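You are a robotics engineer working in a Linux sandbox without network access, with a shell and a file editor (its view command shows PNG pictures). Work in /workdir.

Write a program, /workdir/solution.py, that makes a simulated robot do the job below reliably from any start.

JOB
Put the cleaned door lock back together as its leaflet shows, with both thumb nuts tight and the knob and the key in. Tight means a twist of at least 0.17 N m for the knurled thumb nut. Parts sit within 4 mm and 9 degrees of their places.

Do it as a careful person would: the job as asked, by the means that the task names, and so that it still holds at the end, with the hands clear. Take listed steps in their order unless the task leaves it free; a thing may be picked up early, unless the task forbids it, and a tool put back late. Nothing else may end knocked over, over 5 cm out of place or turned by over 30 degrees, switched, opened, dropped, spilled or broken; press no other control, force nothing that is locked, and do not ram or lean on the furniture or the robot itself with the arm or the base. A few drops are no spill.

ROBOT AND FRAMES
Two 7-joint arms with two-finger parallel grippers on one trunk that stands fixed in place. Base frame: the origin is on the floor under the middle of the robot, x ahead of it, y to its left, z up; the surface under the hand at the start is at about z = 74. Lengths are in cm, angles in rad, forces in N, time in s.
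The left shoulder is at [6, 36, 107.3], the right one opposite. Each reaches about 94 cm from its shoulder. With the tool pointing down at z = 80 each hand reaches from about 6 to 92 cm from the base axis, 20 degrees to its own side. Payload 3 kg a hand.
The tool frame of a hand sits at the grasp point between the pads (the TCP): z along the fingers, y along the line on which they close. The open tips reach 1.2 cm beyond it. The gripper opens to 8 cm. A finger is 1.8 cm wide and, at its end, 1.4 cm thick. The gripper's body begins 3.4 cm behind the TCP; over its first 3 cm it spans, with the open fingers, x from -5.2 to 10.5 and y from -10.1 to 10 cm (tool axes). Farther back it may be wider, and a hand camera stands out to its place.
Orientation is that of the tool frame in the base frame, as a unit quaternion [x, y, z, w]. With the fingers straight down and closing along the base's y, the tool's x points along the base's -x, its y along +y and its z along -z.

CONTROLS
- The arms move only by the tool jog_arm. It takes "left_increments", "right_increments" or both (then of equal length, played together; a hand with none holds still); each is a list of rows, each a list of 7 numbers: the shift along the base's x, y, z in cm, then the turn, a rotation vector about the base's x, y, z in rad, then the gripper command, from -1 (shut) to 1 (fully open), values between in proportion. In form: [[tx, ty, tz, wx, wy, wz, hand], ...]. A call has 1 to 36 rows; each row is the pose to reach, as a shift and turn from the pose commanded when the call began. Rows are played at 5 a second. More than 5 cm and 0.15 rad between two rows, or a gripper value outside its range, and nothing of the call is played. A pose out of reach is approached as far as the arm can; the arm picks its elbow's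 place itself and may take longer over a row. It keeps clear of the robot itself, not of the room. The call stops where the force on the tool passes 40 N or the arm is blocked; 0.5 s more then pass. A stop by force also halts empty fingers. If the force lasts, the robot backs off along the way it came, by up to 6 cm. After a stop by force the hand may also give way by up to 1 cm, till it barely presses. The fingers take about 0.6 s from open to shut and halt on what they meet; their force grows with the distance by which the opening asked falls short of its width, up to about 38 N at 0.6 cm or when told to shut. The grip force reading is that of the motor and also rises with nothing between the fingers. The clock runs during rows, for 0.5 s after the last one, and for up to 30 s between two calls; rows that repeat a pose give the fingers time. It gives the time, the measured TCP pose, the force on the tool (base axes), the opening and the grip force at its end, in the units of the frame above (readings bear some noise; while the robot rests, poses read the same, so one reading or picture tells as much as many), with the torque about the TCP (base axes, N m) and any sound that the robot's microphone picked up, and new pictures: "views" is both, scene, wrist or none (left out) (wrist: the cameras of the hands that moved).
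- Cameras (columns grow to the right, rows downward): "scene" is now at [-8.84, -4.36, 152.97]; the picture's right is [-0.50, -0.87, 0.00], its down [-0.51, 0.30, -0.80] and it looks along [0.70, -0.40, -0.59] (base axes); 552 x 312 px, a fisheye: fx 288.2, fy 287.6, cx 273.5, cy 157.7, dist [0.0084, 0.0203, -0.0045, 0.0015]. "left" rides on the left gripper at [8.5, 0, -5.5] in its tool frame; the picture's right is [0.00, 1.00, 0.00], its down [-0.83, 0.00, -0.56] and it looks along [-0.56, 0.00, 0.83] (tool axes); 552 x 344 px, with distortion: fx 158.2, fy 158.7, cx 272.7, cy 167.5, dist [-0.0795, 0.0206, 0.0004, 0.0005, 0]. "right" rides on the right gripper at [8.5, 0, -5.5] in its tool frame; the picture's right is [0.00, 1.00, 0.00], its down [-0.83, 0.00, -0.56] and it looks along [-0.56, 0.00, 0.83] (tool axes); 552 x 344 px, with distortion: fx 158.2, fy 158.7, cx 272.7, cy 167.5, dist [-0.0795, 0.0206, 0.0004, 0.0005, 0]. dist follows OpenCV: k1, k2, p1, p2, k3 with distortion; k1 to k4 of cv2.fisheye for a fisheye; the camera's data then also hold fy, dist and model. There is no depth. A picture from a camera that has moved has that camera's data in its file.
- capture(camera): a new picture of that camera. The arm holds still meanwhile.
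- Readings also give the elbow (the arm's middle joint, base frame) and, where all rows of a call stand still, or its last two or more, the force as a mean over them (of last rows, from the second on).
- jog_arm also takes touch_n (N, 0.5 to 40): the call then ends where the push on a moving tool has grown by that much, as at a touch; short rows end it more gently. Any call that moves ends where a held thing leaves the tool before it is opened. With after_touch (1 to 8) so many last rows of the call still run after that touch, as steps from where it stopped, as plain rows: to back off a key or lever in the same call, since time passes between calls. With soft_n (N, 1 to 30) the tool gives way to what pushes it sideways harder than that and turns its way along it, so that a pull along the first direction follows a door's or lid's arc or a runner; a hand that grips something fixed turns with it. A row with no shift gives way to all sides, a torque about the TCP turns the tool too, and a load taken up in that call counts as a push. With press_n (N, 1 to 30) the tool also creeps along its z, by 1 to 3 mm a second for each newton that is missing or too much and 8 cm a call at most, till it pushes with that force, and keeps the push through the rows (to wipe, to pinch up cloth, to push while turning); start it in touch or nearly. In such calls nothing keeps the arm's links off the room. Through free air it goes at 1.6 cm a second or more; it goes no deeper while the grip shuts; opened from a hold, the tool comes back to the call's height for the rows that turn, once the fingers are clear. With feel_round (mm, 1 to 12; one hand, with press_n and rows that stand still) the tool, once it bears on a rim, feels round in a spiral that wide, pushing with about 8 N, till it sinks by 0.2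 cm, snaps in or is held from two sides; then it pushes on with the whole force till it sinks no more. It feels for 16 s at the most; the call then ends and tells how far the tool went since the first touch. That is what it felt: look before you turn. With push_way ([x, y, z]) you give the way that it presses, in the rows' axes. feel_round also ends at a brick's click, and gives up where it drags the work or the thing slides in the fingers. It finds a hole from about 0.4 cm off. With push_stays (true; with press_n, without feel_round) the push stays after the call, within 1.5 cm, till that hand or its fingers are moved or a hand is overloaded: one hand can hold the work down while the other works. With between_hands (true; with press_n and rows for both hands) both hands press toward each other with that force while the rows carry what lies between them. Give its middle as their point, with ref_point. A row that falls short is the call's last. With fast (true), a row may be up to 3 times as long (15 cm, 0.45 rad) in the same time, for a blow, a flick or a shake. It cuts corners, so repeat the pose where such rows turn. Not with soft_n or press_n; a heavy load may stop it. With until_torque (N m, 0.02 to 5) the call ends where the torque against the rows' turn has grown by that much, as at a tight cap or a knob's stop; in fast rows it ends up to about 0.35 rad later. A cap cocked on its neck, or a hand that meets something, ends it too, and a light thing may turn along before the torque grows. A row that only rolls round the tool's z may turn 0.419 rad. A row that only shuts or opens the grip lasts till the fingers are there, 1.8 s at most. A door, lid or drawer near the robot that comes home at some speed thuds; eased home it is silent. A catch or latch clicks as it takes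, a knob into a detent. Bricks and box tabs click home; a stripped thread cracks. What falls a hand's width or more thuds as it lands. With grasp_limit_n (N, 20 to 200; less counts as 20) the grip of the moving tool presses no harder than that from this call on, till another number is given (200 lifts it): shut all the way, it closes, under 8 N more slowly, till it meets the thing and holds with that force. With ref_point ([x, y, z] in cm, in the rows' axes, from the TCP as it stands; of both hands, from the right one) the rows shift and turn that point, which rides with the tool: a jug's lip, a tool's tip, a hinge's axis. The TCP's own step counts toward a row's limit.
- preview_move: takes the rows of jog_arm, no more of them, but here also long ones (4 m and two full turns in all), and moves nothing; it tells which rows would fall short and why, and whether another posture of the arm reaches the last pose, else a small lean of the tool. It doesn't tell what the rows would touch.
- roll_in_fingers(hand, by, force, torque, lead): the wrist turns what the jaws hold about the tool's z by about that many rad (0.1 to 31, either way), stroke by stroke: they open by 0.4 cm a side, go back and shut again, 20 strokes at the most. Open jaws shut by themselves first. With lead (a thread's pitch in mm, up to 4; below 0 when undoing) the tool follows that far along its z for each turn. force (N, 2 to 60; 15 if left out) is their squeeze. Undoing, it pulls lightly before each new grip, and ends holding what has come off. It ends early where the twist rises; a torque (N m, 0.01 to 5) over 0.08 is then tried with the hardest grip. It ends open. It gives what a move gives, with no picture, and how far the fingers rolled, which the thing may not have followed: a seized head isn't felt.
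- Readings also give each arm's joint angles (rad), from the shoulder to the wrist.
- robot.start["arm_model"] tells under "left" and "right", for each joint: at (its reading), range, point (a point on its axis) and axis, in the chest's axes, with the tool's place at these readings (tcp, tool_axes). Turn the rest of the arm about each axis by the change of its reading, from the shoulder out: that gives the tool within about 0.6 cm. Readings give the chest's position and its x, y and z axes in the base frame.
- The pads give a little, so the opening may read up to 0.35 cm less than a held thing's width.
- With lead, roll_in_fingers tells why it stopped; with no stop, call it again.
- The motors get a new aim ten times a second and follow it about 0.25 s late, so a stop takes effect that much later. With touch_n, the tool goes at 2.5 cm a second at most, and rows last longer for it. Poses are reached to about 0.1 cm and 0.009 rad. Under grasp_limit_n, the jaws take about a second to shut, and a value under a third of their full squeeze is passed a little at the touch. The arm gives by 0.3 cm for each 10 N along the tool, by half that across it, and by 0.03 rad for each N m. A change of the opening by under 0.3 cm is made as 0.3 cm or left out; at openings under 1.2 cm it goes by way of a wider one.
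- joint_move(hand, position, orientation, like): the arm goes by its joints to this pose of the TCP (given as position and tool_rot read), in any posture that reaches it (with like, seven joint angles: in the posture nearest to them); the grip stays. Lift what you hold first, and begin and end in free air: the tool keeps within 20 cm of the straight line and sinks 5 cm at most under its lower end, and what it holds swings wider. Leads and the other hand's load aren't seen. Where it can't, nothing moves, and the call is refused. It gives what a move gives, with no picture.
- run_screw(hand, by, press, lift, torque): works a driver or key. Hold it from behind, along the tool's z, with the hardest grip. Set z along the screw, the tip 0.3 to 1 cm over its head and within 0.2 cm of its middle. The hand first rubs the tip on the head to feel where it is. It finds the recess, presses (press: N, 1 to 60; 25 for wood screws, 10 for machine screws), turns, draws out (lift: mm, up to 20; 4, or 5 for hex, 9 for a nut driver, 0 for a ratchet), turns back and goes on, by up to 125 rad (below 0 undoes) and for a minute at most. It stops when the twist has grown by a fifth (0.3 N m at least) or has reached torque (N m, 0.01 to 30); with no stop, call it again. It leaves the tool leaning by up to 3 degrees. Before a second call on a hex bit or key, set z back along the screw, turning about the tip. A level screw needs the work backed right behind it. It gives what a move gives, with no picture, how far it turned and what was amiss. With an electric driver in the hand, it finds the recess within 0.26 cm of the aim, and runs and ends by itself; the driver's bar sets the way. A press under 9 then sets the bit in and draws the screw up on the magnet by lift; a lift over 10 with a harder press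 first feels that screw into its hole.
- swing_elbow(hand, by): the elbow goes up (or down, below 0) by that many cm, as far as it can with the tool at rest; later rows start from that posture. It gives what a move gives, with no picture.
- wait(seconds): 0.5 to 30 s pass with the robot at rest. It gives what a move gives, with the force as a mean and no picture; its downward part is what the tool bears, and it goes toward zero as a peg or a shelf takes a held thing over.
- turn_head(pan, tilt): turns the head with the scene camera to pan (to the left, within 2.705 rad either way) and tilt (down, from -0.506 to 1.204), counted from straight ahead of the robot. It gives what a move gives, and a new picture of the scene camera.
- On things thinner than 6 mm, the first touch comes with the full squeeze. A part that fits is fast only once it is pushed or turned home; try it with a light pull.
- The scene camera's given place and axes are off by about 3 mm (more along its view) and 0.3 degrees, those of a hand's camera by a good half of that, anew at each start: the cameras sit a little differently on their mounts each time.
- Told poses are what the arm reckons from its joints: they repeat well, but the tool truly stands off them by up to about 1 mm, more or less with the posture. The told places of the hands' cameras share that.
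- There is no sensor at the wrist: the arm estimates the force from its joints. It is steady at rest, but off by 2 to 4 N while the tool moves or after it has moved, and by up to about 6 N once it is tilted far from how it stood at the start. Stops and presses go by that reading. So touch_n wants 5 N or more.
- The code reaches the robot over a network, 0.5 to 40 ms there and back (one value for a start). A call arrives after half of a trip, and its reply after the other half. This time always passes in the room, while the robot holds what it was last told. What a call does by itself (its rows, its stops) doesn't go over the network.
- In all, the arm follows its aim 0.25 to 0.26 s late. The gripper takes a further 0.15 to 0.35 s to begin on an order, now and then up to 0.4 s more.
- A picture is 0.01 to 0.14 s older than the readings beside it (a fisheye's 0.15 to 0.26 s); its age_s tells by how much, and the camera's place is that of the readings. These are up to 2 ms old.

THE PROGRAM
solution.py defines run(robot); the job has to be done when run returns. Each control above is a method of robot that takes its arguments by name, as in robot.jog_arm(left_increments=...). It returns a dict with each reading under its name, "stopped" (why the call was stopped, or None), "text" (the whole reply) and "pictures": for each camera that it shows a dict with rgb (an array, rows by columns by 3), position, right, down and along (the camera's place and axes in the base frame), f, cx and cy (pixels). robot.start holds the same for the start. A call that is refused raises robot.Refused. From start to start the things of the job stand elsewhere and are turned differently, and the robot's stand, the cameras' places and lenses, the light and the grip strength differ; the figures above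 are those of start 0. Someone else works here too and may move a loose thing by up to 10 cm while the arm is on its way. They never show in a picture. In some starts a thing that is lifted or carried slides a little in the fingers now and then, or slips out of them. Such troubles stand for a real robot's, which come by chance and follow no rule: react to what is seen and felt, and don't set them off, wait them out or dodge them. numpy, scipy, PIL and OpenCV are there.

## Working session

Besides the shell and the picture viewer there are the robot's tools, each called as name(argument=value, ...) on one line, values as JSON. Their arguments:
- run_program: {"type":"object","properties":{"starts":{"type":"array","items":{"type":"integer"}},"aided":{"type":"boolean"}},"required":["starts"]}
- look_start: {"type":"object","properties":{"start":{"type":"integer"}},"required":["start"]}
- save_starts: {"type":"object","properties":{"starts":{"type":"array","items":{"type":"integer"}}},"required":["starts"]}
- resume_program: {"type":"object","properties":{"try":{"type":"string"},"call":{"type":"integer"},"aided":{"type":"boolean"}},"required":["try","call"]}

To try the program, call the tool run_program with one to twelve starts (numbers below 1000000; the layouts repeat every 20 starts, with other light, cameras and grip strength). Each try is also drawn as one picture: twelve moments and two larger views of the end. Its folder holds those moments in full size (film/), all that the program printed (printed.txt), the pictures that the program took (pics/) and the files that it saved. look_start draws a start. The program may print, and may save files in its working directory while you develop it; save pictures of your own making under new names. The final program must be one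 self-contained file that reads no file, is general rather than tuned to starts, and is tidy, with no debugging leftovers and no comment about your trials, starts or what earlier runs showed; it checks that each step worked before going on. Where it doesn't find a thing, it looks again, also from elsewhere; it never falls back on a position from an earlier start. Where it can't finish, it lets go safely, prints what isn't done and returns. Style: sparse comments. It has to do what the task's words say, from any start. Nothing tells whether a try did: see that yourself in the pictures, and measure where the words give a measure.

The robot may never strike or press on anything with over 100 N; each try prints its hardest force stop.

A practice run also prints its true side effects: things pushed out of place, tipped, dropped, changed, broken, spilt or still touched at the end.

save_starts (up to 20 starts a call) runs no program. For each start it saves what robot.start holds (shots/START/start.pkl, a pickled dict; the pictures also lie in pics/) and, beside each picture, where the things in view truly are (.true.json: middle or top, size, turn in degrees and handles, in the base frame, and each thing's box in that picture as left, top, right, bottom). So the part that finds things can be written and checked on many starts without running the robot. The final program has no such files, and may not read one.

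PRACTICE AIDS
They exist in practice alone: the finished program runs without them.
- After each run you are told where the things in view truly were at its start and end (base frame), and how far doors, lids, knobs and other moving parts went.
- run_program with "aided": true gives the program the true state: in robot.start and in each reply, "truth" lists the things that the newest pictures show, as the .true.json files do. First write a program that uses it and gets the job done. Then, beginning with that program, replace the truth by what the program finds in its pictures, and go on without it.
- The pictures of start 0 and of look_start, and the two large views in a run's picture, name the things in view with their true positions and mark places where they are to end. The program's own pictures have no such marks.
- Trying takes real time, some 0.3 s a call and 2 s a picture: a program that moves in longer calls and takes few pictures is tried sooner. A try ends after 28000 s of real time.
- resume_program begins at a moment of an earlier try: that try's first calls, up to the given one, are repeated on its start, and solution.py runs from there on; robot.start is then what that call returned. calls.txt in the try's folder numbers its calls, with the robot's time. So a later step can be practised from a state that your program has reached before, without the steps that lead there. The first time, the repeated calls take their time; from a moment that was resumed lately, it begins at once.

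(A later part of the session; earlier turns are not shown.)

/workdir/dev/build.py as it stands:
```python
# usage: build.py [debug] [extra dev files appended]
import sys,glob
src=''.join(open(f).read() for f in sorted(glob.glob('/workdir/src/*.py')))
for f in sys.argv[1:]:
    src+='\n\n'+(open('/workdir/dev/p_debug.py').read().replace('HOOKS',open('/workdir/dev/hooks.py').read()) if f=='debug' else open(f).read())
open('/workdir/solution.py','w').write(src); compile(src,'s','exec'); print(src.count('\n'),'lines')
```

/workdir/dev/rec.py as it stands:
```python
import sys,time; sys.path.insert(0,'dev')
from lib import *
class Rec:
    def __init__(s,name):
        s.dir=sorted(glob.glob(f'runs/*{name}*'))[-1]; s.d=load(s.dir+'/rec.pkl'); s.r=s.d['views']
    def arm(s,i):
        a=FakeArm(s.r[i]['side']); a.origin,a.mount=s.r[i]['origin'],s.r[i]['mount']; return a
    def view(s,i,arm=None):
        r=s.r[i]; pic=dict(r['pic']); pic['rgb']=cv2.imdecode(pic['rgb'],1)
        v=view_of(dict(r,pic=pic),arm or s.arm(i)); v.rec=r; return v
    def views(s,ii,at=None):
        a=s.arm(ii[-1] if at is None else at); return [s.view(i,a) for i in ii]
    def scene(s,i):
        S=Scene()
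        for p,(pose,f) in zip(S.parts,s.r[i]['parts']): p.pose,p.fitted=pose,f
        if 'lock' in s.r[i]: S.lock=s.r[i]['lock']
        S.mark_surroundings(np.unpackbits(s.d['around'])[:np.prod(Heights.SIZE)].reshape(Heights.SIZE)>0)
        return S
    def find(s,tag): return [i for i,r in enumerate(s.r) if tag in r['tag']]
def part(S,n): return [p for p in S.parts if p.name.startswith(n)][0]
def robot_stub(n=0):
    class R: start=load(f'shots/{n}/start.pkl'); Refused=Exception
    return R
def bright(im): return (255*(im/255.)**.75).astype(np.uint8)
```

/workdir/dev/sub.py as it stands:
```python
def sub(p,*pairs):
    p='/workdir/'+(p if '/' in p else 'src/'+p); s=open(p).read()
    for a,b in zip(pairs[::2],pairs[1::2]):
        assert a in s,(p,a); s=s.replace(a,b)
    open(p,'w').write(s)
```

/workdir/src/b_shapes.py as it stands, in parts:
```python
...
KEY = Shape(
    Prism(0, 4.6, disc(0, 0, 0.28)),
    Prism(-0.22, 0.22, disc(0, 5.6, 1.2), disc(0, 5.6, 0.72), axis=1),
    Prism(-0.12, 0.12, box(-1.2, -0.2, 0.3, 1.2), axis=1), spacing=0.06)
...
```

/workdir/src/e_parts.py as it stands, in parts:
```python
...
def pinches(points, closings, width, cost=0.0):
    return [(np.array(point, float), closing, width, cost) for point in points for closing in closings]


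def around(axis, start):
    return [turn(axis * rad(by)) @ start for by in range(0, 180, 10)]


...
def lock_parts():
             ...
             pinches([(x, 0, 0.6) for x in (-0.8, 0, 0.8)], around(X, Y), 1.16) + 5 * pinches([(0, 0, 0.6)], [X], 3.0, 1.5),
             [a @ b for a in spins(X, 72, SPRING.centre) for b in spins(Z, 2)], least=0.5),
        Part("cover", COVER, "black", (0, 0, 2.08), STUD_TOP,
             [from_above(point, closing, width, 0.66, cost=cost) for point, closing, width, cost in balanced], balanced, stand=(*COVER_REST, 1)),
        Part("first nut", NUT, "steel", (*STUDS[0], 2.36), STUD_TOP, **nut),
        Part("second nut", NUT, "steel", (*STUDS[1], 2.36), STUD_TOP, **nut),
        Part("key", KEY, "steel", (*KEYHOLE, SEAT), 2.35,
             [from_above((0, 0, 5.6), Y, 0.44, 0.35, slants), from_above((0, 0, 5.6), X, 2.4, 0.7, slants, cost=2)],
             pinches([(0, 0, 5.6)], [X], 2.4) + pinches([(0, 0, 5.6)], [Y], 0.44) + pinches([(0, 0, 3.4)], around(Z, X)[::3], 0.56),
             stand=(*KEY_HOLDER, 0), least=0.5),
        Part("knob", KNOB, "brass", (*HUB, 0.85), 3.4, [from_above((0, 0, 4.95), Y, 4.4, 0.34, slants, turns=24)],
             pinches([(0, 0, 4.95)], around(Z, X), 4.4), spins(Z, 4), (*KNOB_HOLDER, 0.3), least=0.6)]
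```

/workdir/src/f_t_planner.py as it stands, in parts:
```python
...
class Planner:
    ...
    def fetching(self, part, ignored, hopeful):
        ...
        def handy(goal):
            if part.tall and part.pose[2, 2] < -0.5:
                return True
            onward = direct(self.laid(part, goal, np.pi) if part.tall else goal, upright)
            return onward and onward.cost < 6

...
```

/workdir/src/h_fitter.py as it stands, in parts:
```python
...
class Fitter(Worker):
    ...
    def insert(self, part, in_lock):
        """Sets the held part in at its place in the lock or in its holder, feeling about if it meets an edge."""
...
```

```bash
cd /workdir; python - <<'E'
import sys; sys.path.insert(0,'dev')
from sub import sub
sub('src/f_t_planner.py','return onward and onward.cost < 6','return onward and onward.cost < (8.5 if part.shape is KEY else 6)')
E
python dev/tlie.py key 0 10; python dev/tplan.py 20 21 22 23 24 25 26 27 28 29 30 31 32 33 34 36 37 38 39 2>&1 | cut -c1-260
```

```text
[-14. -14.] axis 139: [r key w2.4/4.2 L0:8.7>([-6.0, -4.0, 3.0], 89, -83)] in w2.4/4.2 L29:7.2 then L60 5s
[ 18. -13.] axis -89: [r key w2.4/4.2 L0:8.8>([-6.0, -4.0, 3.0], 89, -83)] in w2.4/4.2 L29:7.2 then L60 5s
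[19. -1.] axis 173: **FAIL 12s
[  1. -13.] axis 18: [r key w2.4/4.2 L0:8.7>([-2.0, 4.0, 3.0], 89, 92)] in w2.4/4.2 L29:7.2 then L60 3s
[24. 10.] axis 48: [r key w0.6/1.6 L6:10.4>([-6.0, -4.0, 3.0], 89, -83)] in w2.4/4.2 L29:7.2 then L60 6s
[13. -1.] axis -41: **FAIL 13s
[20.  8.] axis 22: [r key w2.4/3.4 L0:9.4>([-2.0, 4.0, 3.0], 89, 92)] in w2.4/4.2 L29:7.2 then L60 3s
[  9. -12.] axis -8: [r key w2.4/4.2 L0:8.7>([-2.0, 4.0, 3.0], 89, 92)] in w2.4/4.2 L29:7.2 then L60 3s
[ -3. -10.] axis -69: [r key w2.4/4.2 L0:8.7>([-6.0, -4.0, 3.0], 89, -83)] in w2.4/4.2 L29:7.2 then L60 5s
[ -7. -13.] axis 72: [r key w2.4/4.2 L0:8.7>([-6.0, -4.0, 3.0], 89, -83)] in w2.4/4.2 L29:7.2 then L60 6s
20 dea bra cop lat [r fol>[  3. -14.]] fol spr cov fir [r secL17:0.7>[  6. -11.]] sec key kno 6s
21 dea bra cop [r lat:1.5>[  6. -11.]t12] lat fol spr~L5:0.7 cov [r firL20:0.7>[  6. -14.]] fir sec key kno 5s
22 [r kno>[15.  3.]] dea bra:1.0 cop lat fol [r sprL7:2.1>[  6. -14.]] spr cov fir sec key kno 7s
23 dea bra cop lat [r fol~L12:2.8>[  6. -11.]] fol [r kno>[15.  3.]] sprL5:0.2 cov fir sec key kno 5s
24 [r dea:1.0>[  6. -14.]] dea bra cop lat fol~:0.5 spr cov [r fir~L27:2.7>[  6. -14.]] fir sec key kno 5s
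25 dea bra cop lat [l fol~~L22:15.0>[  6. -14.]t89] [r folL30:4.8>[  6. -14.]t12] fol [r kno>[15.  3.]] spr cov fir~:0.5 [r sec~~L5:2.1>[  6. -11.]] sec key kno 9s
26 dea bra cop lat folL18:0.6 spr~L22:1.3 cov fir [r secL10:0.3>[  6. -14.]] sec key knoL24:2.5 13s
27 [r dea:1.0>[-21. -14.]] dea bra:1.0 cop:1.0 [r kno>[15.  3.]] lat fol~~:1.8 spr cov [r fir~L28:1.7>[  6. -11.]] fir sec key kno 6s
28 dea bra cop lat [r folL24:0.8>[  6. -11.]] fol spr cov fir sec key [r kno:8.0>[-15.  -2.]t69] knoL45:3.2 9s
29 dea bra cop lat fol [r spr:0.3>[ -3. -14.]] spr cov fir sec key kno 4s
30 dea bra:1.0 cop:1.0 lat fol~:0.5 spr cov fir sec~~:1.8 key kno 3s
31 dea bra cop lat [r fol:0.5>[ -6. -11.]] fol spr~~L5:2.0 cov fir~:0.5 [r secL24:1.9>[ -6. -11.]t12] sec key kno 5s
32 dea~~:1.8 bra:1.0 cop lat fol spr cov [r firL14:0.5>[  6. -11.]] fir [r secL9:0.3>[  6. -14.]] sec key kno 13s
33 dea bra cop lat fol [r spr~~L4:5.0>[-21.  -5.]] spr cov fir [r sec>[  6. -14.]] sec key kno 73s
34 [r kno>[15.  3.]] dea bra:1.0 cop lat fol~~:1.8 [r spr~L10:1.3>[ -0. -11.]] spr cov [r firL12:1.0>[  3. -14.]] fir sec key kno 6s
36 dea bra cop lat folL38:1.3 [r spr~:3.3>[-15.  -5.]] spr cov [r firL3:0.1>[  6. -14.]] fir [r secL10:0.5>[  3. -14.]] sec key kno 45s
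37 dea bra cop lat fol spr cov fir [r secL46:2.5>[-12. -14.]t12] sec key kno 5s
38 [r deaL15:0.6>[-15.  -5.]] dea bra cop lat fol~~:1.8 [r spr~:2.4>[  3. -14.]] spr cov fir~~:1.8 sec key kno 4s
39 dea~:0.5 bra cop lat fol spr~~:1.8 cov [r firL3:0.1>[  6. -14.]] fir [r secL15:1.0>[  6. -11.]] sec key kno 20s
```

```bash
cd /workdir; python - <<'E'
import sys; sys.path.insert(0,'dev')
from sub import sub
sub('src/e_parts.py','''pinches([(0, 0, 5.6)], [X], 2.4) + pinches([(0, 0, 5.6)], [Y], 0.44) + pinches([(0, 0, 3.4)], around(Z, X)[::3], 0.56),''',
'''3 * pinches([(0, 0, 5.6)], [X], 2.4) + 3 * pinches([(0, 0, 5.6)], [Y], 0.44)
             + pinches([(0, 0, 3.4), (0, 0, 2.3)], around(Z, X)[::3], 0.56, 1),''')
E
python dev/build.py debug; cat > dev/mon.sh <<'E'
#!/bin/bash
while true; do echo "$(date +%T) $(free -m | awk '/Mem/{print $3}') $(ps -eo rss,pcpu,comm --sort=-rss | awk 'NR>1&&NR<9&&$1>60000{printf "%d/%d ",$1/1000,$2}')"; sleep 120; done
E
chmod +x dev/mon.sh; (setsid nohup dev/mon.sh > tmp/mon.txt 2>&1 &)
```

```text
1879 lines
```

run_program(starts=[45,48,51,41,53,57], aided=true)

```text
start 45: the program ran to its end; ended at 56 s after 25 calls; force stops 0; side effects: none; picture: runs/014_start45/film.png
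truly, at the start (base frame, cm): brass latch bolt middle [39.6, 18.1, 75.7], turned 92.0 degrees; brass follower middle [35.1, -34.7, 74.8], turned -161.0 degrees; coil spring middle [40.2, -3.8, 75.5], turned -175.0 degrees; blued dead bolt middle [32.7, 4.0, 75.7], turned 131.0 degrees; brass lever middle [42.0, -21.5, 76.1], turned -90.0 degrees; copper lever middle [36.0, -21.5, 76.1], turned -90.0 degrees; black lock cover middle [54.5, 11.5, 76.6], turned -90.0 degrees; brass door knob middle [58.7, -15.2, 78.1], turned -177.0 degrees; old door key middle [51.2, -29.1, 78.3], turned -90.0 degrees; knurled thumb nut middle [58.0, -27.3, 75.5], turned 103.0 degrees; knurled thumb nut middle [55.6, -31.7, 75.5], turned -148.0 degrees; black lock case middle [48.0, -6.5, 76.4], turned -90.0 degrees; pale plywood board middle [45.0, -6.5, 75.9], turned -90.0 degrees; folded grey t-shirt middle [55.6, -46.3, 77.1], turned -89.0 degrees; door lock leaflet middle [73.9, -6.3, 87.3], turned -91.0 degrees; folded grey t-shirt middle [55.4, -47.1, 75.0], turned -91.0 degrees
truly, at the end (base frame, cm): brass latch bolt middle [39.6, 18.1, 75.7], turned 92.0 degrees; brass follower middle [35.1, -34.7, 74.8], turned -161.0 degrees; coil spring middle [40.2, -3.8, 75.5], turned -175.0 degrees; blued dead bolt middle [32.7, 4.0, 75.7], turned 131.0 degrees; brass lever middle [42.0, -21.5, 76.1], turned -90.0 degrees; copper lever middle [36.0, -21.5, 76.1], turned -90.0 degrees; black lock cover middle [54.5, 11.5, 76.6], turned -90.0 degrees; brass door knob middle [58.7, -15.2, 78.1], turned -177.0 degrees; old door key middle [51.2, -29.1, 78.3], turned -90.0 degrees; knurled thumb nut middle [58.0, -27.3, 75.5], turned 103.0 degrees; knurled thumb nut middle [55.6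, -31.7, 75.5], turned -148.0 degrees; pale plywood board middle [45.0, -6.5, 75.9], turned -90.0 degrees; black lock case middle [48.0, -6.5, 76.4], turned -90.0 degrees; door lock leaflet middle [73.9, -6.3, 87.3], turned -91.0 degrees; scrap tray middle [34.9, -43.3, 75.1], turned -90.0 degrees; folded grey t-shirt middle [55.6, -46.3, 77.1], turned -89.0 degrees
: return '['+' '.join(('%.2f'%x).replace('-0.00','0').replace('0.00','0').replace('0.','.',abs(x)<1) for x in v)+']'
                          ~~~~~~~~^^^^^^^^^^^^^^^^^^^^^^^^^^^^^^^^^^^^^^^^^^^^^^^^^^^^^^^^^^^^^^^^^^^^^^^^^^^^^^^^^^^^^^^^^^^
  File "solution.py", line 1825, in <genexpr>
    def _c(v): return '['+' '.join(('%.2f'%x).replace('-0.00','0').replace('0.00','0').replace('0.','.',abs(x)<1) for x in v)+']'
                                   ~~~~~~~~~~~~~~~~~~~~~~~~~~~~~~~~~~~~~~~~~~~~~~~~~~~~~~~~~~~^^^^^^^^^^^^^^^^^^^
TypeError: 'numpy.bool' object cannot be interpreted as an integer

start 48: the program ran to its end; ended at 56 s after 25 calls; force stops 0; side effects: rl case is still touched; picture: runs/014_start48/film.png
truly, at the start (base frame, cm): brass latch bolt middle [43.1, 14.2, 75.7], turned -110.0 degrees; brass follower middle [34.3, -31.8, 75.7], turned 70.0 degrees; coil spring middle [38.1, -2.9, 75.5], turned 138.0 degrees; blued dead bolt middle [33.0, 18.3, 75.7], turned 53.0 degrees; brass lever middle [42.0, -21.5, 76.1], turned -90.0 degrees; copper lever middle [36.0, -21.5, 76.1], turned -90.0 degrees; black lock cover middle [54.5, 11.5, 76.6], turned -90.0 degrees; brass door knob middle [64.6, -8.9, 75.5], turned -88.0 degrees; old door key middle [51.2, -29.1, 78.3], turned -90.0 degrees; knurled thumb nut middle [29.3, -9.8, 75.5], turned -131.0 degrees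; knurled thumb nut middle [58.0, -4.6, 75.5], turned 71.0 degrees; door lock leaflet middle [78.5, -0.1, 87.3], turned -87.0 degrees; black lock case middle [48.0, -6.5, 76.4], turned -90.0 degrees; teal t-shirt middle [59.3, 36.3, 77.9], its own corners (two of the hem, then the upper outer ends) [[62.0, 32.1, 74.5], [58.3, 36.1, 74.5], [62.1, 47.8, 74.5], [62.9, 39.3, 74.5]], the middle of its top edge [61.4, 39.5, 80.2], 16% lying open; pale plywood board middle [45.0, -6.5, 75.9], turned -90.0 degrees; folded grey t-shirt middle [55.6, -46.3, 77.1], turned -89.0 degrees
truly, at the end (base frame, cm): brass latch bolt middle [43.1, 14.2, 75.7], turned -110.0 degrees; coil spring middle [38.1, -2.9, 75.5], turned 138.0 degrees; blued dead bolt middle [33.0, 18.3, 75.7], turned 53.0 degrees; brass lever middle [42.0, -21.5, 76.1], turned -90.0 degrees; copper lever middle [36.0, -21.5, 76.1], turned -90.0 degrees; black lock cover middle [54.5, 11.5, 76.6], turned -90.0 degrees; brass door knob middle [64.6, -8.9, 75.5], turned -88.0 degrees; old door key middle [51.3, -29.1, 78.3], turned -90.0 degrees; knurled thumb nut middle [29.3, -9.8, 75.5], turned -131.0 degrees; knurled thumb nut middle [58.0, -4.6, 75.5], turned 71.0 degrees; pale plywood board middle [45.0, -6.5, 75.9], turned -90.0 degrees; black lock case middle [48.0, -6.5, 76.4], turned -90.0 degrees; door lock leaflet middle [78.5, -0.1, 87.3], turned -87.0 degrees; scrap tray middle [34.9, -43.3, 75.1], turned -90.0 degrees; folded grey t-shirt middle [55.6, -46.3, 77.1], turned -89.0 degrees; folded grey t-shirt middle [55.4, -47.1, 75.0], turned -91.0 degrees
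: return '['+' '.join(('%.2f'%x).replace('-0.00','0').replace('0.00','0').replace('0.','.',abs(x)<1) for x in v)+']'
                          ~~~~~~~~^^^^^^^^^^^^^^^^^^^^^^^^^^^^^^^^^^^^^^^^^^^^^^^^^^^^^^^^^^^^^^^^^^^^^^^^^^^^^^^^^^^^^^^^^^^
  File "solution.py", line 1825, in <genexpr>
    def _c(v): return '['+' '.join(('%.2f'%x).replace('-0.00','0').replace('0.00','0').replace('0.','.',abs(x)<1) for x in v)+']'
                                   ~~~~~~~~~~~~~~~~~~~~~~~~~~~~~~~~~~~~~~~~~~~~~~~~~~~~~~~~~~~^^^^^^^^^^^^^^^^^^^
TypeError: 'numpy.bool' object cannot be interpreted as an integer

start 51: the program ran to its end; ended at 55 s after 25 calls; force stops 0; side effects: rl case is still touched; picture: runs/014_start51/film.png
truly, at the start (base frame, cm): brass latch bolt middle [42.7, 8.9, 75.7], turned 124.0 degrees; brass follower middle [54.8, -19.5, 75.7], turned 4.0 degrees; coil spring middle [56.0, -11.6, 75.5], turned 72.0 degrees; blued dead bolt middle [32.4, 9.4, 75.7], turned -84.0 degrees; brass lever middle [42.0, -21.5, 76.1], turned -90.0 degrees; copper lever middle [36.0, -21.5, 76.1], turned -90.0 degrees; black lock cover middle [54.5, 11.5, 76.6], turned -90.0 degrees; brass door knob middle [27.8, -12.1, 77.2], turned -85.0 degrees; old door key middle [51.2, -29.1, 78.3], turned -90.0 degrees; knurled thumb nut middle [30.5, -6.3, 75.5], turned 123.0 degrees; knurled thumb nut middle [62.2, -19.4, 75.1], turned 101.0 degrees; black lock case middle [48.0, -6.5, 76.4], turned -90.0 degrees; pale plywood board middle [45.0, -6.5, 75.9], turned -90.0 degrees; folded grey t-shirt middle [55.6, -46.3, 77.1], turned -89.0 degrees; folded grey t-shirt middle [55.4, -47.1, 75.0], turned -91.0 degrees; scrap tray middle [34.9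, -43.3, 75.1], turned -90.0 degrees
truly, at the end (base frame, cm): brass latch bolt middle [42.7, 8.9, 75.7], turned 124.0 degrees; brass follower middle [54.8, -19.5, 75.7], turned 4.0 degrees; coil spring middle [56.0, -11.6, 75.5], turned 72.0 degrees; blued dead bolt middle [32.4, 9.4, 75.7], turned -84.0 degrees; brass lever middle [42.0, -21.5, 76.1], turned -90.0 degrees; copper lever middle [36.0, -21.5, 76.1], turned -90.0 degrees; black lock cover middle [54.5, 11.5, 76.6], turned -90.0 degrees; brass door knob middle [27.8, -12.1, 77.2], turned -85.0 degrees; old door key middle [51.2, -29.1, 78.3], turned -90.0 degrees; knurled thumb nut middle [30.5, -6.3, 75.5], turned 123.0 degrees; knurled thumb nut middle [62.2, -19.4, 75.1], turned 101.0 degrees; pale plywood board middle [45.0, -6.5, 75.9], turned -90.0 degrees; black lock case middle [48.0, -6.5, 76.4], turned -90.0 degrees; door lock leaflet middle [78.2, -11.6, 87.3], turned -89.0 degrees; scrap tray middle [34.9, -43.3, 75.1], turned -90.0 degrees; folded grey t-shirt middle [55.6, -46.3, 77.1], turned -89.0 degrees
: return '['+' '.join(('%.2f'%x).replace('-0.00','0').replace('0.00','0').replace('0.','.',abs(x)<1) for x in v)+']'
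                          ~~~~~~~~^^^^^^^^^^^^^^^^^^^^^^^^^^^^^^^^^^^^^^^^^^^^^^^^^^^^^^^^^^^^^^^^^^^^^^^^^^^^^^^^^^^^^^^^^^^
  File "solution.py", line 1825, in <genexpr>
    def _c(v): return '['+' '.join(('%.2f'%x).replace('-0.00','0').replace('0.00','0').replace('0.','.',abs(x)<1) for x in v)+']'
                                   ~~~~~~~~~~~~~~~~~~~~~~~~~~~~~~~~~~~~~~~~~~~~~~~~~~~~~~~~~~~^^^^^^^^^^^^^^^^^^^
TypeError: 'numpy.bool' object cannot be interpreted as an integer

start 41: the program ran to its end; ended at 55 s after 25 calls; force stops 0; side effects: rl case is still touched; picture: runs/014_start41/film.png
truly, at the start (base frame, cm): brass latch bolt middle [62.2, -13.1, 75.5], turned 90.0 degrees; brass follower middle [39.0, 11.7, 75.7], turned 123.0 degrees; coil spring middle [55.3, -16.5, 75.5], turned -27.0 degrees; blued dead bolt middle [39.3, 20.6, 75.7], turned 143.0 degrees; brass lever middle [42.0, -21.5, 76.1], turned -90.0 degrees; copper lever middle [36.0, -21.5, 76.1], turned -90.0 degrees; black lock cover middle [54.5, 11.5, 76.6], turned -90.0 degrees; brass door knob middle [57.9, -28.3, 78.1], turned -20.0 degrees; old door key middle [51.2, -29.1, 78.3], turned -90.0 degrees; knurled thumb nut middle [34.1, -31.7, 75.5], turned -11.0 degrees; knurled thumb nut middle [56.7, -9.6, 75.5], turned -171.0 degrees; scrap tray middle [34.9, -43.3, 75.1], turned -90.0 degrees; folded grey t-shirt middle [55.6, -46.3, 77.1], turned -89.0 degrees; folded grey t-shirt middle [55.4, -47.1, 75.0], turned -91.0 degrees; black lock case middle [48.0, -6.5, 76.4], turned -90.0 degrees; pale plywood board middle [45.0, -6.5, 75.9], turned -90.0 degrees
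truly, at the end (base frame, cm): brass latch bolt middle [62.2, -13.1, 75.5], turned 90.0 degrees; brass follower middle [39.0, 11.7, 75.7], turned 123.0 degrees; coil spring middle [55.3, -16.5, 75.5], turned -27.0 degrees; blued dead bolt middle [39.3, 20.6, 75.7], turned 143.0 degrees; brass lever middle [42.0, -21.5, 76.1], turned -90.0 degrees; copper lever middle [36.0, -21.5, 76.1], turned -90.0 degrees; black lock cover middle [54.5, 11.5, 76.6], turned -90.0 degrees; brass door knob middle [57.9, -28.3, 78.1], turned -20.0 degrees; old door key middle [51.2, -29.1, 78.3], turned -90.0 degrees; knurled thumb nut middle [34.1, -31.7, 75.5], turned -11.0 degrees; knurled thumb nut middle [56.7, -9.6, 75.5], turned -171.0 degrees; pale plywood board middle [45.0, -6.5, 75.9], turned -90.0 degrees; black lock case middle [48.0, -6.5, 76.4], turned -90.0 degrees; door lock leaflet middle [77.3, -6.6, 87.3], turned -92.0 degrees; scrap tray middle [34.9, -43.3, 75.1], turned -90.0 degrees; folded grey t-shirt middle [55.6, -46.3, 77.1], turned -89.0 degrees
: return '['+' '.join(('%.2f'%x).replace('-0.00','0').replace('0.00','0').replace('0.','.',abs(x)<1) for x in v)+']'
                          ~~~~~~~~^^^^^^^^^^^^^^^^^^^^^^^^^^^^^^^^^^^^^^^^^^^^^^^^^^^^^^^^^^^^^^^^^^^^^^^^^^^^^^^^^^^^^^^^^^^
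  File "solution.py", line 1825, in <genexpr>
    def _c(v): return '['+' '.join(('%.2f'%x).replace('-0.00','0').replace('0.00','0').replace('0.','.',abs(x)<1) for x in v)+']'
                                   ~~~~~~~~~~~~~~~~~~~~~~~~~~~~~~~~~~~~~~~~~~~~~~~~~~~~~~~~~~~^^^^^^^^^^^^^^^^^^^
TypeError: 'numpy.bool' object cannot be interpreted as an integer

start 53: the program ran to its end; ended at 57 s after 25 calls; force stops 0; side effects: rl case is still touched; picture: runs/014_start53/film.png
truly, at the start (base frame, cm): brass latch bolt middle [42.6, 10.6, 75.7], turned 73.0 degrees; brass follower middle [39.3, -11.2, 75.7], turned 45.0 degrees; coil spring middle [51.7, 20.9, 74.6], turned 7.0 degrees; blued dead bolt middle [34.5, 9.2, 75.7], turned -90.0 degrees; brass lever middle [42.0, -21.5, 76.1], turned -90.0 degrees; copper lever middle [36.0, -21.5, 76.1], turned -90.0 degrees; black lock cover middle [54.5, 11.5, 76.6], turned -90.0 degrees; brass door knob middle [60.4, -18.0, 78.1], turned -169.0 degrees; old door key middle [51.3, -29.1, 78.3], turned -90.0 degrees; knurled thumb nut middle [33.9, -0.3, 75.5], turned -58.0 degrees; knurled thumb nut middle [29.7, -22.6, 75.5], turned -171.0 degrees; folded grey t-shirt middle [55.6, -46.3, 77.1], turned -89.0 degrees; door lock leaflet middle [79.3, 0.3, 87.3], turned -92.0 degrees; folded grey t-shirt middle [55.4, -47.1, 75.0], turned -91.0 degrees; teal t-shirt middle [59.3, 36.3, 77.9], its own corners (two of the hem, then the upper outer ends) [[62.0, 32.1, 74.5], [58.3, 36.1, 74.5], [62.1, 47.8, 74.5], [62.9, 39.3, 74.5]], the middle of its top edge [61.4, 39.5, 80.2], 16% lying open; black lock case middle [48.0, -6.5, 76.4], turned -90.0 degrees
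truly, at the end (base frame, cm): brass latch bolt middle [42.6, 10.6, 75.7], turned 73.0 degrees; brass follower middle [39.3, -11.2, 75.7], turned 45.0 degrees; coil spring middle [51.7, 20.9, 74.6], turned 7.0 degrees; blued dead bolt middle [34.5, 9.2, 75.7], turned -90.0 degrees; brass lever middle [42.0, -21.5, 76.1], turned -90.0 degrees; copper lever middle [36.0, -21.5, 76.1], turned -90.0 degrees; black lock cover middle [54.5, 11.5, 76.6], turned -90.0 degrees; brass door knob middle [60.4, -18.0, 78.1], turned -169.0 degrees; old door key middle [51.3, -29.1, 78.3], turned -90.0 degrees; knurled thumb nut middle [33.9, -0.3, 75.5], turned -58.0 degrees; knurled thumb nut middle [29.7, -22.6, 75.5], turned -171.0 degrees; pale plywood board middle [45.0, -6.5, 75.9], turned -90.0 degrees; black lock case middle [48.0, -6.5, 76.4], turned -90.0 degrees; door lock leaflet middle [79.3, 0.3, 87.3], turned -92.0 degrees; scrap tray middle [34.9, -43.3, 75.1], turned -90.0 degrees; folded grey t-shirt middle [55.6, -46.3, 77.1], turned -89.0 degrees
: return '['+' '.join(('%.2f'%x).replace('-0.00','0').replace('0.00','0').replace('0.','.',abs(x)<1) for x in v)+']'
                          ~~~~~~~~^^^^^^^^^^^^^^^^^^^^^^^^^^^^^^^^^^^^^^^^^^^^^^^^^^^^^^^^^^^^^^^^^^^^^^^^^^^^^^^^^^^^^^^^^^^
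  File "solution.py", line 1825, in <genexpr>
    def _c(v): return '['+' '.join(('%.2f'%x).replace('-0.00','0').replace('0.00','0').replace('0.','.',abs(x)<1) for x in v)+']'
                                   ~~~~~~~~~~~~~~~~~~~~~~~~~~~~~~~~~~~~~~~~~~~~~~~~~~~~~~~~~~~^^^^^^^^^^^^^^^^^^^
TypeError: 'numpy.bool' object cannot be interpreted as an integer

start 57: the program ran to its end; ended at 55 s after 25 calls; force stops 0; side effects: rl case is still touched; picture: runs/014_start57/film.png
truly, at the start (base frame, cm): brass latch bolt middle [36.3, 12.4, 75.7], turned -149.0 degrees; brass follower middle [28.8, -9.2, 75.7], turned -167.0 degrees; coil spring middle [59.3, -14.1, 75.5], turned 71.0 degrees; blued dead bolt middle [34.2, -1.0, 75.7], turned 12.0 degrees; brass lever middle [42.0, -21.5, 76.1], turned -90.0 degrees; copper lever middle [36.0, -21.5, 76.1], turned -90.0 degrees; black lock cover middle [54.5, 11.5, 76.6], turned -90.0 degrees; brass door knob middle [57.0, -24.7, 78.1], turned 116.0 degrees; old door key middle [51.2, -29.1, 78.3], turned -90.0 degrees; knurled thumb nut middle [35.4, -14.3, 75.5], turned -18.0 degrees; knurled thumb nut middle [27.3, 4.4, 75.2], turned 88.0 degrees; folded grey t-shirt middle [55.6, -46.3, 77.1], turned -89.0 degrees; teal t-shirt middle [59.3, 36.3, 77.9], its own corners (two of the hem, then the upper outer ends) [[62.0, 32.1, 74.5], [58.3, 36.1, 74.5], [62.1, 47.7, 74.5], [62.9, 39.3, 74.5]], the middle of its top edge [61.4, 39.5, 80.2], 16% lying open; folded grey t-shirt middle [55.4, -47.1, 75.0], turned -91.0 degrees; white wash basket middle [58.5, 37.5, 77.7], turned -90.0 degrees; black lock case middle [48.0, -6.5, 76.4], turned -90.0 degrees
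truly, at the end (base frame, cm): brass latch bolt middle [36.3, 12.4, 75.7], turned -149.0 degrees; brass follower middle [28.8, -9.2, 75.7], turned -167.0 degrees; coil spring middle [59.3, -14.1, 75.5], turned 71.0 degrees; blued dead bolt middle [34.2, -1.0, 75.7], turned 12.0 degrees; brass lever middle [42.0, -21.5, 76.1], turned -90.0 degrees; copper lever middle [36.0, -21.5, 76.1], turned -90.0 degrees; black lock cover middle [54.5, 11.5, 76.6], turned -90.0 degrees; brass door knob middle [57.0, -24.7, 78.1], turned 116.0 degrees; old door key middle [51.2, -29.1, 78.3], turned -90.0 degrees; knurled thumb nut middle [35.4, -14.3, 75.5], turned -18.0 degrees; knurled thumb nut middle [27.3, 4.4, 75.2], turned 88.0 degrees; pale plywood board middle [45.0, -6.5, 75.9], turned -90.0 degrees; black lock case middle [48.0, -6.5, 76.4], turned -90.0 degrees; door lock leaflet middle [78.5, -9.3, 87.3], turned -85.0 degrees; scrap tray middle [34.9, -43.3, 75.1], turned -90.0 degrees; folded grey t-shirt middle [55.6, -46.3, 77.1], turned -89.0 degrees
: return '['+' '.join(('%.2f'%x).replace('-0.00','0').replace('0.00','0').replace('0.','.',abs(x)<1) for x in v)+']'
                          ~~~~~~~~^^^^^^^^^^^^^^^^^^^^^^^^^^^^^^^^^^^^^^^^^^^^^^^^^^^^^^^^^^^^^^^^^^^^^^^^^^^^^^^^^^^^^^^^^^^
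  File "solution.py", line 1825, in <genexpr>
    def _c(v): return '['+' '.join(('%.2f'%x).replace('-0.00','0').replace('0.00','0').replace('0.','.',abs(x)<1) for x in v)+']'
                                   ~~~~~~~~~~~~~~~~~~~~~~~~~~~~~~~~~~~~~~~~~~~~~~~~~~~~~~~~~~~^^^^^^^^^^^^^^^^^^^
TypeError: 'numpy.bool' object cannot be interpreted as an integer
```

```bash
cd /workdir; cat dev/hooks.py; echo ------; cat dev/p_debug.py; echo -----; cat dev/build.py; tail -5 tmp/mon.txt; wc -l src/*.py
```

```text
def _c(v): return '['+' '.join(('%.2f'%x).replace('-0.00','0').replace('0.00','0').replace('0.','.',abs(x)<1) for x in v)+']'
def _t(t): return _c(t[:3])+'('+' '.join('%.0f'%x for x in np.degrees(t[3:])).replace('-0','0')+')'
_fit=fit
def fit(*a,**k):
    r=_fit(*a,**k); _ST['fits']=_ST['fits'][-40:]+[r]; return r
def _clear(*a): _ST['fits']=[]
_wrap(Worker,'calibrate',lambda s,r,b:f"{s.arm.side} origin {_show(s.arm.origin)} mount {_t(twist_between(HOME,s.arm.mount))}")
_wrap(Worker,'survey',lambda s,r,b,*a:' '.join(f"{p.name[:3]}:{p.merit:.2f}@{p.centre[0]:.0f},{p.centre[1]:.0f}" for p in s.scene.loose))
_wrap(Scene,'inspect',lambda s,r,b,p,v,a=False:f"v{v[0].index} {p.name} {'ASTRAY ' if a else ''}{r[1]:.2f} {_show(r[0])} {_true(p,apply(r[0],p.shape.centre))}")
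_gone=Scene.gone
def _g(s,p,v):
    r=_gone(s,p,v)
    if r: log('GONE',p.name,_true(p))
    return r
Scene.gone=_g
_wrap(Arm,'swing_to',lambda s,r,b,p:f"q3 {b:.1f}->{s.joints[2]:.1f}" if abs(b-s.joints[2])>.7 else None,lambda s,p:s.joints[2])
_wrap(Planner,'next_move',lambda s,r,b,p:f"{r.arm.side} {r.part.name} cost {r.cost:.1f} open {r.opening:.1f} lean {np.degrees(angle((r.pose@r.grip.tool)[:3,2],-Z)):.0f} -> {'lock' if r.goal is None else _show(r.goal)}")
_wrap(Fitter,'grip',lambda s,r,b,m:f"{m.part.name} v{len(_REC)-1} {_ST['fits'][-1][1]:.2f} w {s.arm.width:.2f}/{m.grip.width} F {_ST['grip']} hold {_c((s.in_hand@m.grip.holding)[:3,3])}")
def _inh(s,p,q): return _t(np.r_[apply(p,s.held.shape.centre)-apply(q,s.held.shape.centre),rotvec(p@inv(q))])
_wrap(Fitter,'lift',lambda s,r,b,p:None)
_wrap(Fitter,'check_hold',lambda s,r,b:f"v{r.index} {_ST['fits'][0][1]:.2f}/{max(f[1] for f in _ST['fits'][1:7]):.2f} {_inh(s,s.in_hand,b)}{' SLID' if s.gripped is not b else ''}",lambda s:_clear() or s.gripped)
_wrap(Fitter,'check_case',lambda s,r,b,v:f"{len(_ST['fits'])}:{_ST['fits'][-1][1]:.2f} {_t(twist_between(b,s.scene.lock))}",lambda s,v:_clear() or s.scene.lock)
_wrap(Fitter,'step',lambda s,r,b,t,st,f=7:f"{'touch' if r else 'down'} {(s.arm.pose-t)[2,3]:.2f} F {_c(s.arm.force)}" if st<.2 else None)
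def _yaw(p): return np.degrees(np.arctan2(*-p[1::-1,0]))
_wrap(Fitter,'insert',lambda s,r,b,p,i:f"{p.name} short {(s.arm.pose@s.in_hand-(s.scene.place(p) if i else p.stand))[2,3]:.2f} camera yaw {_yaw(s.arm.pose)+180:.0f}")
_wrap(Fitter,'tighten',lambda s,r,b:f"{r} z {s.arm.pose[2,3]-b:.2f}",lambda s:s.arm.pose[2,3])
_mv=Arm.move
def _m(s,*a,**k):
    r=_mv(s,*a,**k); _ST.setdefault('tq',[]).append(s.torque[2]); return r
Arm.move=_m
def _pr(s,r,b):
    n=len(_ST['tq'])
    if r and EXTRA:
        for _ in range(EXTRA): s.arm.move(s.arm.aim@frame(axes=turn(Z*.012)),rest=2)
    return f"{r} {_c(_ST['tq'][:n])} {_c(_ST['tq'][n:])}"
EXTRA=6
_wrap(Fitter,'prove',_pr,lambda s:_ST.update(tq=[]))
def _off(s,o,pose): P=s.place(o); pose=o.nearest(pose,P); return _t(np.r_[apply(pose,o.shape.centre)-apply(P,o.shape.centre),rotvec(pose@inv(P))])
def _seat(s,r,b,p,v):
    f=_ST['fits']; m=f"{p.name[:3]} {'ok' if r[2] else 'BAD'} {f[0][1]:.2f}/{max(f[1][1],f[2][1]):.2f}{_off(s,p,r[0])}"
    _ST.setdefault('seat',[]).append(m)
_wrap(Scene,'seating',_seat,_clear)
_wrap(Scene,'track_lock',lambda s,r,b,*a:_ST.update(ls=r))
def _caseyaw():
    c=[t for t in _ST['truth'].get('last',[]) if 'case' in t['name'] and 'size' in t]
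    if not c: return ''
    F=_ST['F']; return f"case te {_c((apply(inv(F.right.origin),c[0]['centre'])-F.scene.lock[:3,3])[:2])} {c[0]['yaw']+90:.0f}"
_wrap(Fitter,'verify',lambda s,r,b,p:f"v{len(_REC)-3} {_ST['seat'][-1]} {_true(p)} lock {_ST['ls']:.2f} {_t(twist_between(HOME,s.scene.lock))} {_caseyaw()}\n      others "+' '.join(_ST['seat'][:-1]),lambda s,p:_ST.update(seat=[]))
_wrap(Fitter,'recover',lambda s,r,b:'')
------
# dev wrapper: logs steps, keeps all views
import pickle,time,traceback,sys
np.set_printoptions(precision=2,suppress=True,linewidth=200)
_LOG=open('log.txt','w'); _REC=[]; _T0=time.time(); _ST={'real':{},'fits':[],'n':0,'tag':'','truth':{},'t':0,'F':None}
def log(*a): print(f"[{_ST['n']} {_ST['t']:.0f}s]",*a,file=_LOG,flush=True)
def _show(pose): return f"{pose[:3,3]} yaw {np.degrees(np.arctan2(pose[1,0],pose[0,0])):.1f} tilt {np.degrees(angle(pose[:3,2],Z)):.1f}"
def _tw(t): return f"{t[:3]} {np.degrees(t[3:]).round(1)}"
_NAMES={'brass latch bolt':'latch','brass follower':'follower','coil spring':'spring','blued dead bolt':'dead bolt','brass lever':'brass lever','copper lever':'copper lever','black lock cover':'cover','brass door knob':'knob','old door key':'key','knurled thumb nut':'nut'}
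def _true(part,near=None):
    F=_ST['F']; c=[t for t in _ST['truth'].get('last',[]) if _NAMES.get(t['name'],'?') in part.name and 'size' in t]
    if not c: return 'no truth'
    near=part.centre if near is None else near
    t=min(c,key=lambda t:np.linalg.norm(apply(inv(F.right.origin),t['centre'])-near))
    return f"true-est {apply(inv(F.right.origin),t['centre'])-near} yaw {(t.get('yaw',0)+270)%360-180:.0f} tilt {t.get('tilt',0)}"
class _Robot:
    def __init__(s,r): s._r=r; s.start=r.start; s.Refused=r.Refused
    def __getattr__(s,k):
        f=getattr(s._r,k)
        def call(**kw):
            _ST['n']+=1; t0=time.time(); o=f(**kw); _ST['real'][k]=_ST['real'].get(k,0)+time.time()-t0; _ST['t']=o.get('time_s',_ST['t'])
            _ST['grip']=o.get('right_grasp_force',_ST.get('grip'))
            if o.get('truth'): _ST['truth']['last']=o['truth']
            if o.get('stopped') and not ('changed by as much' in o['stopped'] and _ST['tag'].endswith('/step')) or k=='roll_in_fingers' or 'out of reach' in o['text'] or 'sound' in o['text'].lower() or 'feel_round' in kw: log('   !',k,' '.join(l for l in o['text'].split('\n') if not l.startswith(('left_','right_','time_s','chest','head','right joints','left joints'))).split('; the commanded pose')[0].replace('the force on the tool changed by as much as was asked','TOUCH')[:420])
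            return o
        return call
def _wrap(cls,name,after=None,before=None):
    f=getattr(cls,name)
    def g(s,*a,**k):
        old=_ST['tag']; _ST['tag']=old+'/'+name; b=before(s,*a,**k) if before else None; t=time.process_time()
        try: r=f(s,*a,**k)
        except Trouble as e: log(name,'TROUBLE',e); raise
        finally: _ST['tag']=old
        m=after(s,r,b,*a,**k)
        if m is not None: log(name,m,f'({time.process_time()-t:.0f}s)' if time.process_time()-t>6 else '')
        return r
    setattr(cls,name,g)
_look=Arm.look
def _l(s):
    v=_look(s); F=_ST['F']
    _REC.append(dict(n=_ST['n'],tag=_ST['tag'],side=s.side,pose=s.told,w=s.width,origin=s.origin,mount=s.mount,joints=s.joints,truth=_ST['truth'].get('last'),
        pic=dict(rgb=cv2.imencode('.png',v.rgb)[1],dist=v.lens,f=v.focal[0],fy=v.focal[1],cx=v.middle[0],cy=v.middle[1],position=v.told[:3,3],right=v.told[:3,0],down=v.told[:3,1],along=v.told[:3,2]),
        parts=[(p.pose,p.fitted) for p in F.scene.parts],lock=F.scene.lock,gripped=F.gripped,held=F.held and F.held.name,in_hand=F.in_hand))
    v.index=len(_REC)-1; return v
Arm.look=_l
_init=Worker.__init__
def _i(s,r): _init(s,r); _ST['F']=s
Worker.__init__=_i
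HOOKS
_run=run
def run(robot):
    try: _run(_Robot(robot))
    except Exception: log(traceback.format_exc()); print(traceback.format_exc()[-600:])
    log('END real %.0f cpu %.0f'%(time.time()-_T0,time.process_time()),{k:round(v) for k,v in _ST['real'].items()}); pickle.dump(dict(views=_REC,around=np.packbits(_ST['F'].scene.around)),open('rec.pkl','wb'))
-----
# usage: build.py [debug] [extra dev files appended]
import sys,glob
src=''.join(open(f).read() for f in sorted(glob.glob('/workdir/src/*.py')))
for f in sys.argv[1:]:
    src+='\n\n'+(open('/workdir/dev/p_debug.py').read().replace('HOOKS',open('/workdir/dev/hooks.py').read()) if f=='debug' else open(f).read())
open('/workdir/solution.py','w').write(src); compile(src,'s','exec'); print(src.count('\n'),'lines')
bash: line 268: setsid: command not found
  287 src/a_geometry.py
   61 src/b_shapes.py
  209 src/c_vision.py
   54 src/c_w_search.py
  165 src/d_arm.py
  142 src/e_parts.py
  212 src/f_scene.py
  188 src/f_t_planner.py
  161 src/g_worker.py
  296 src/h_fitter.py
 1775 total
```

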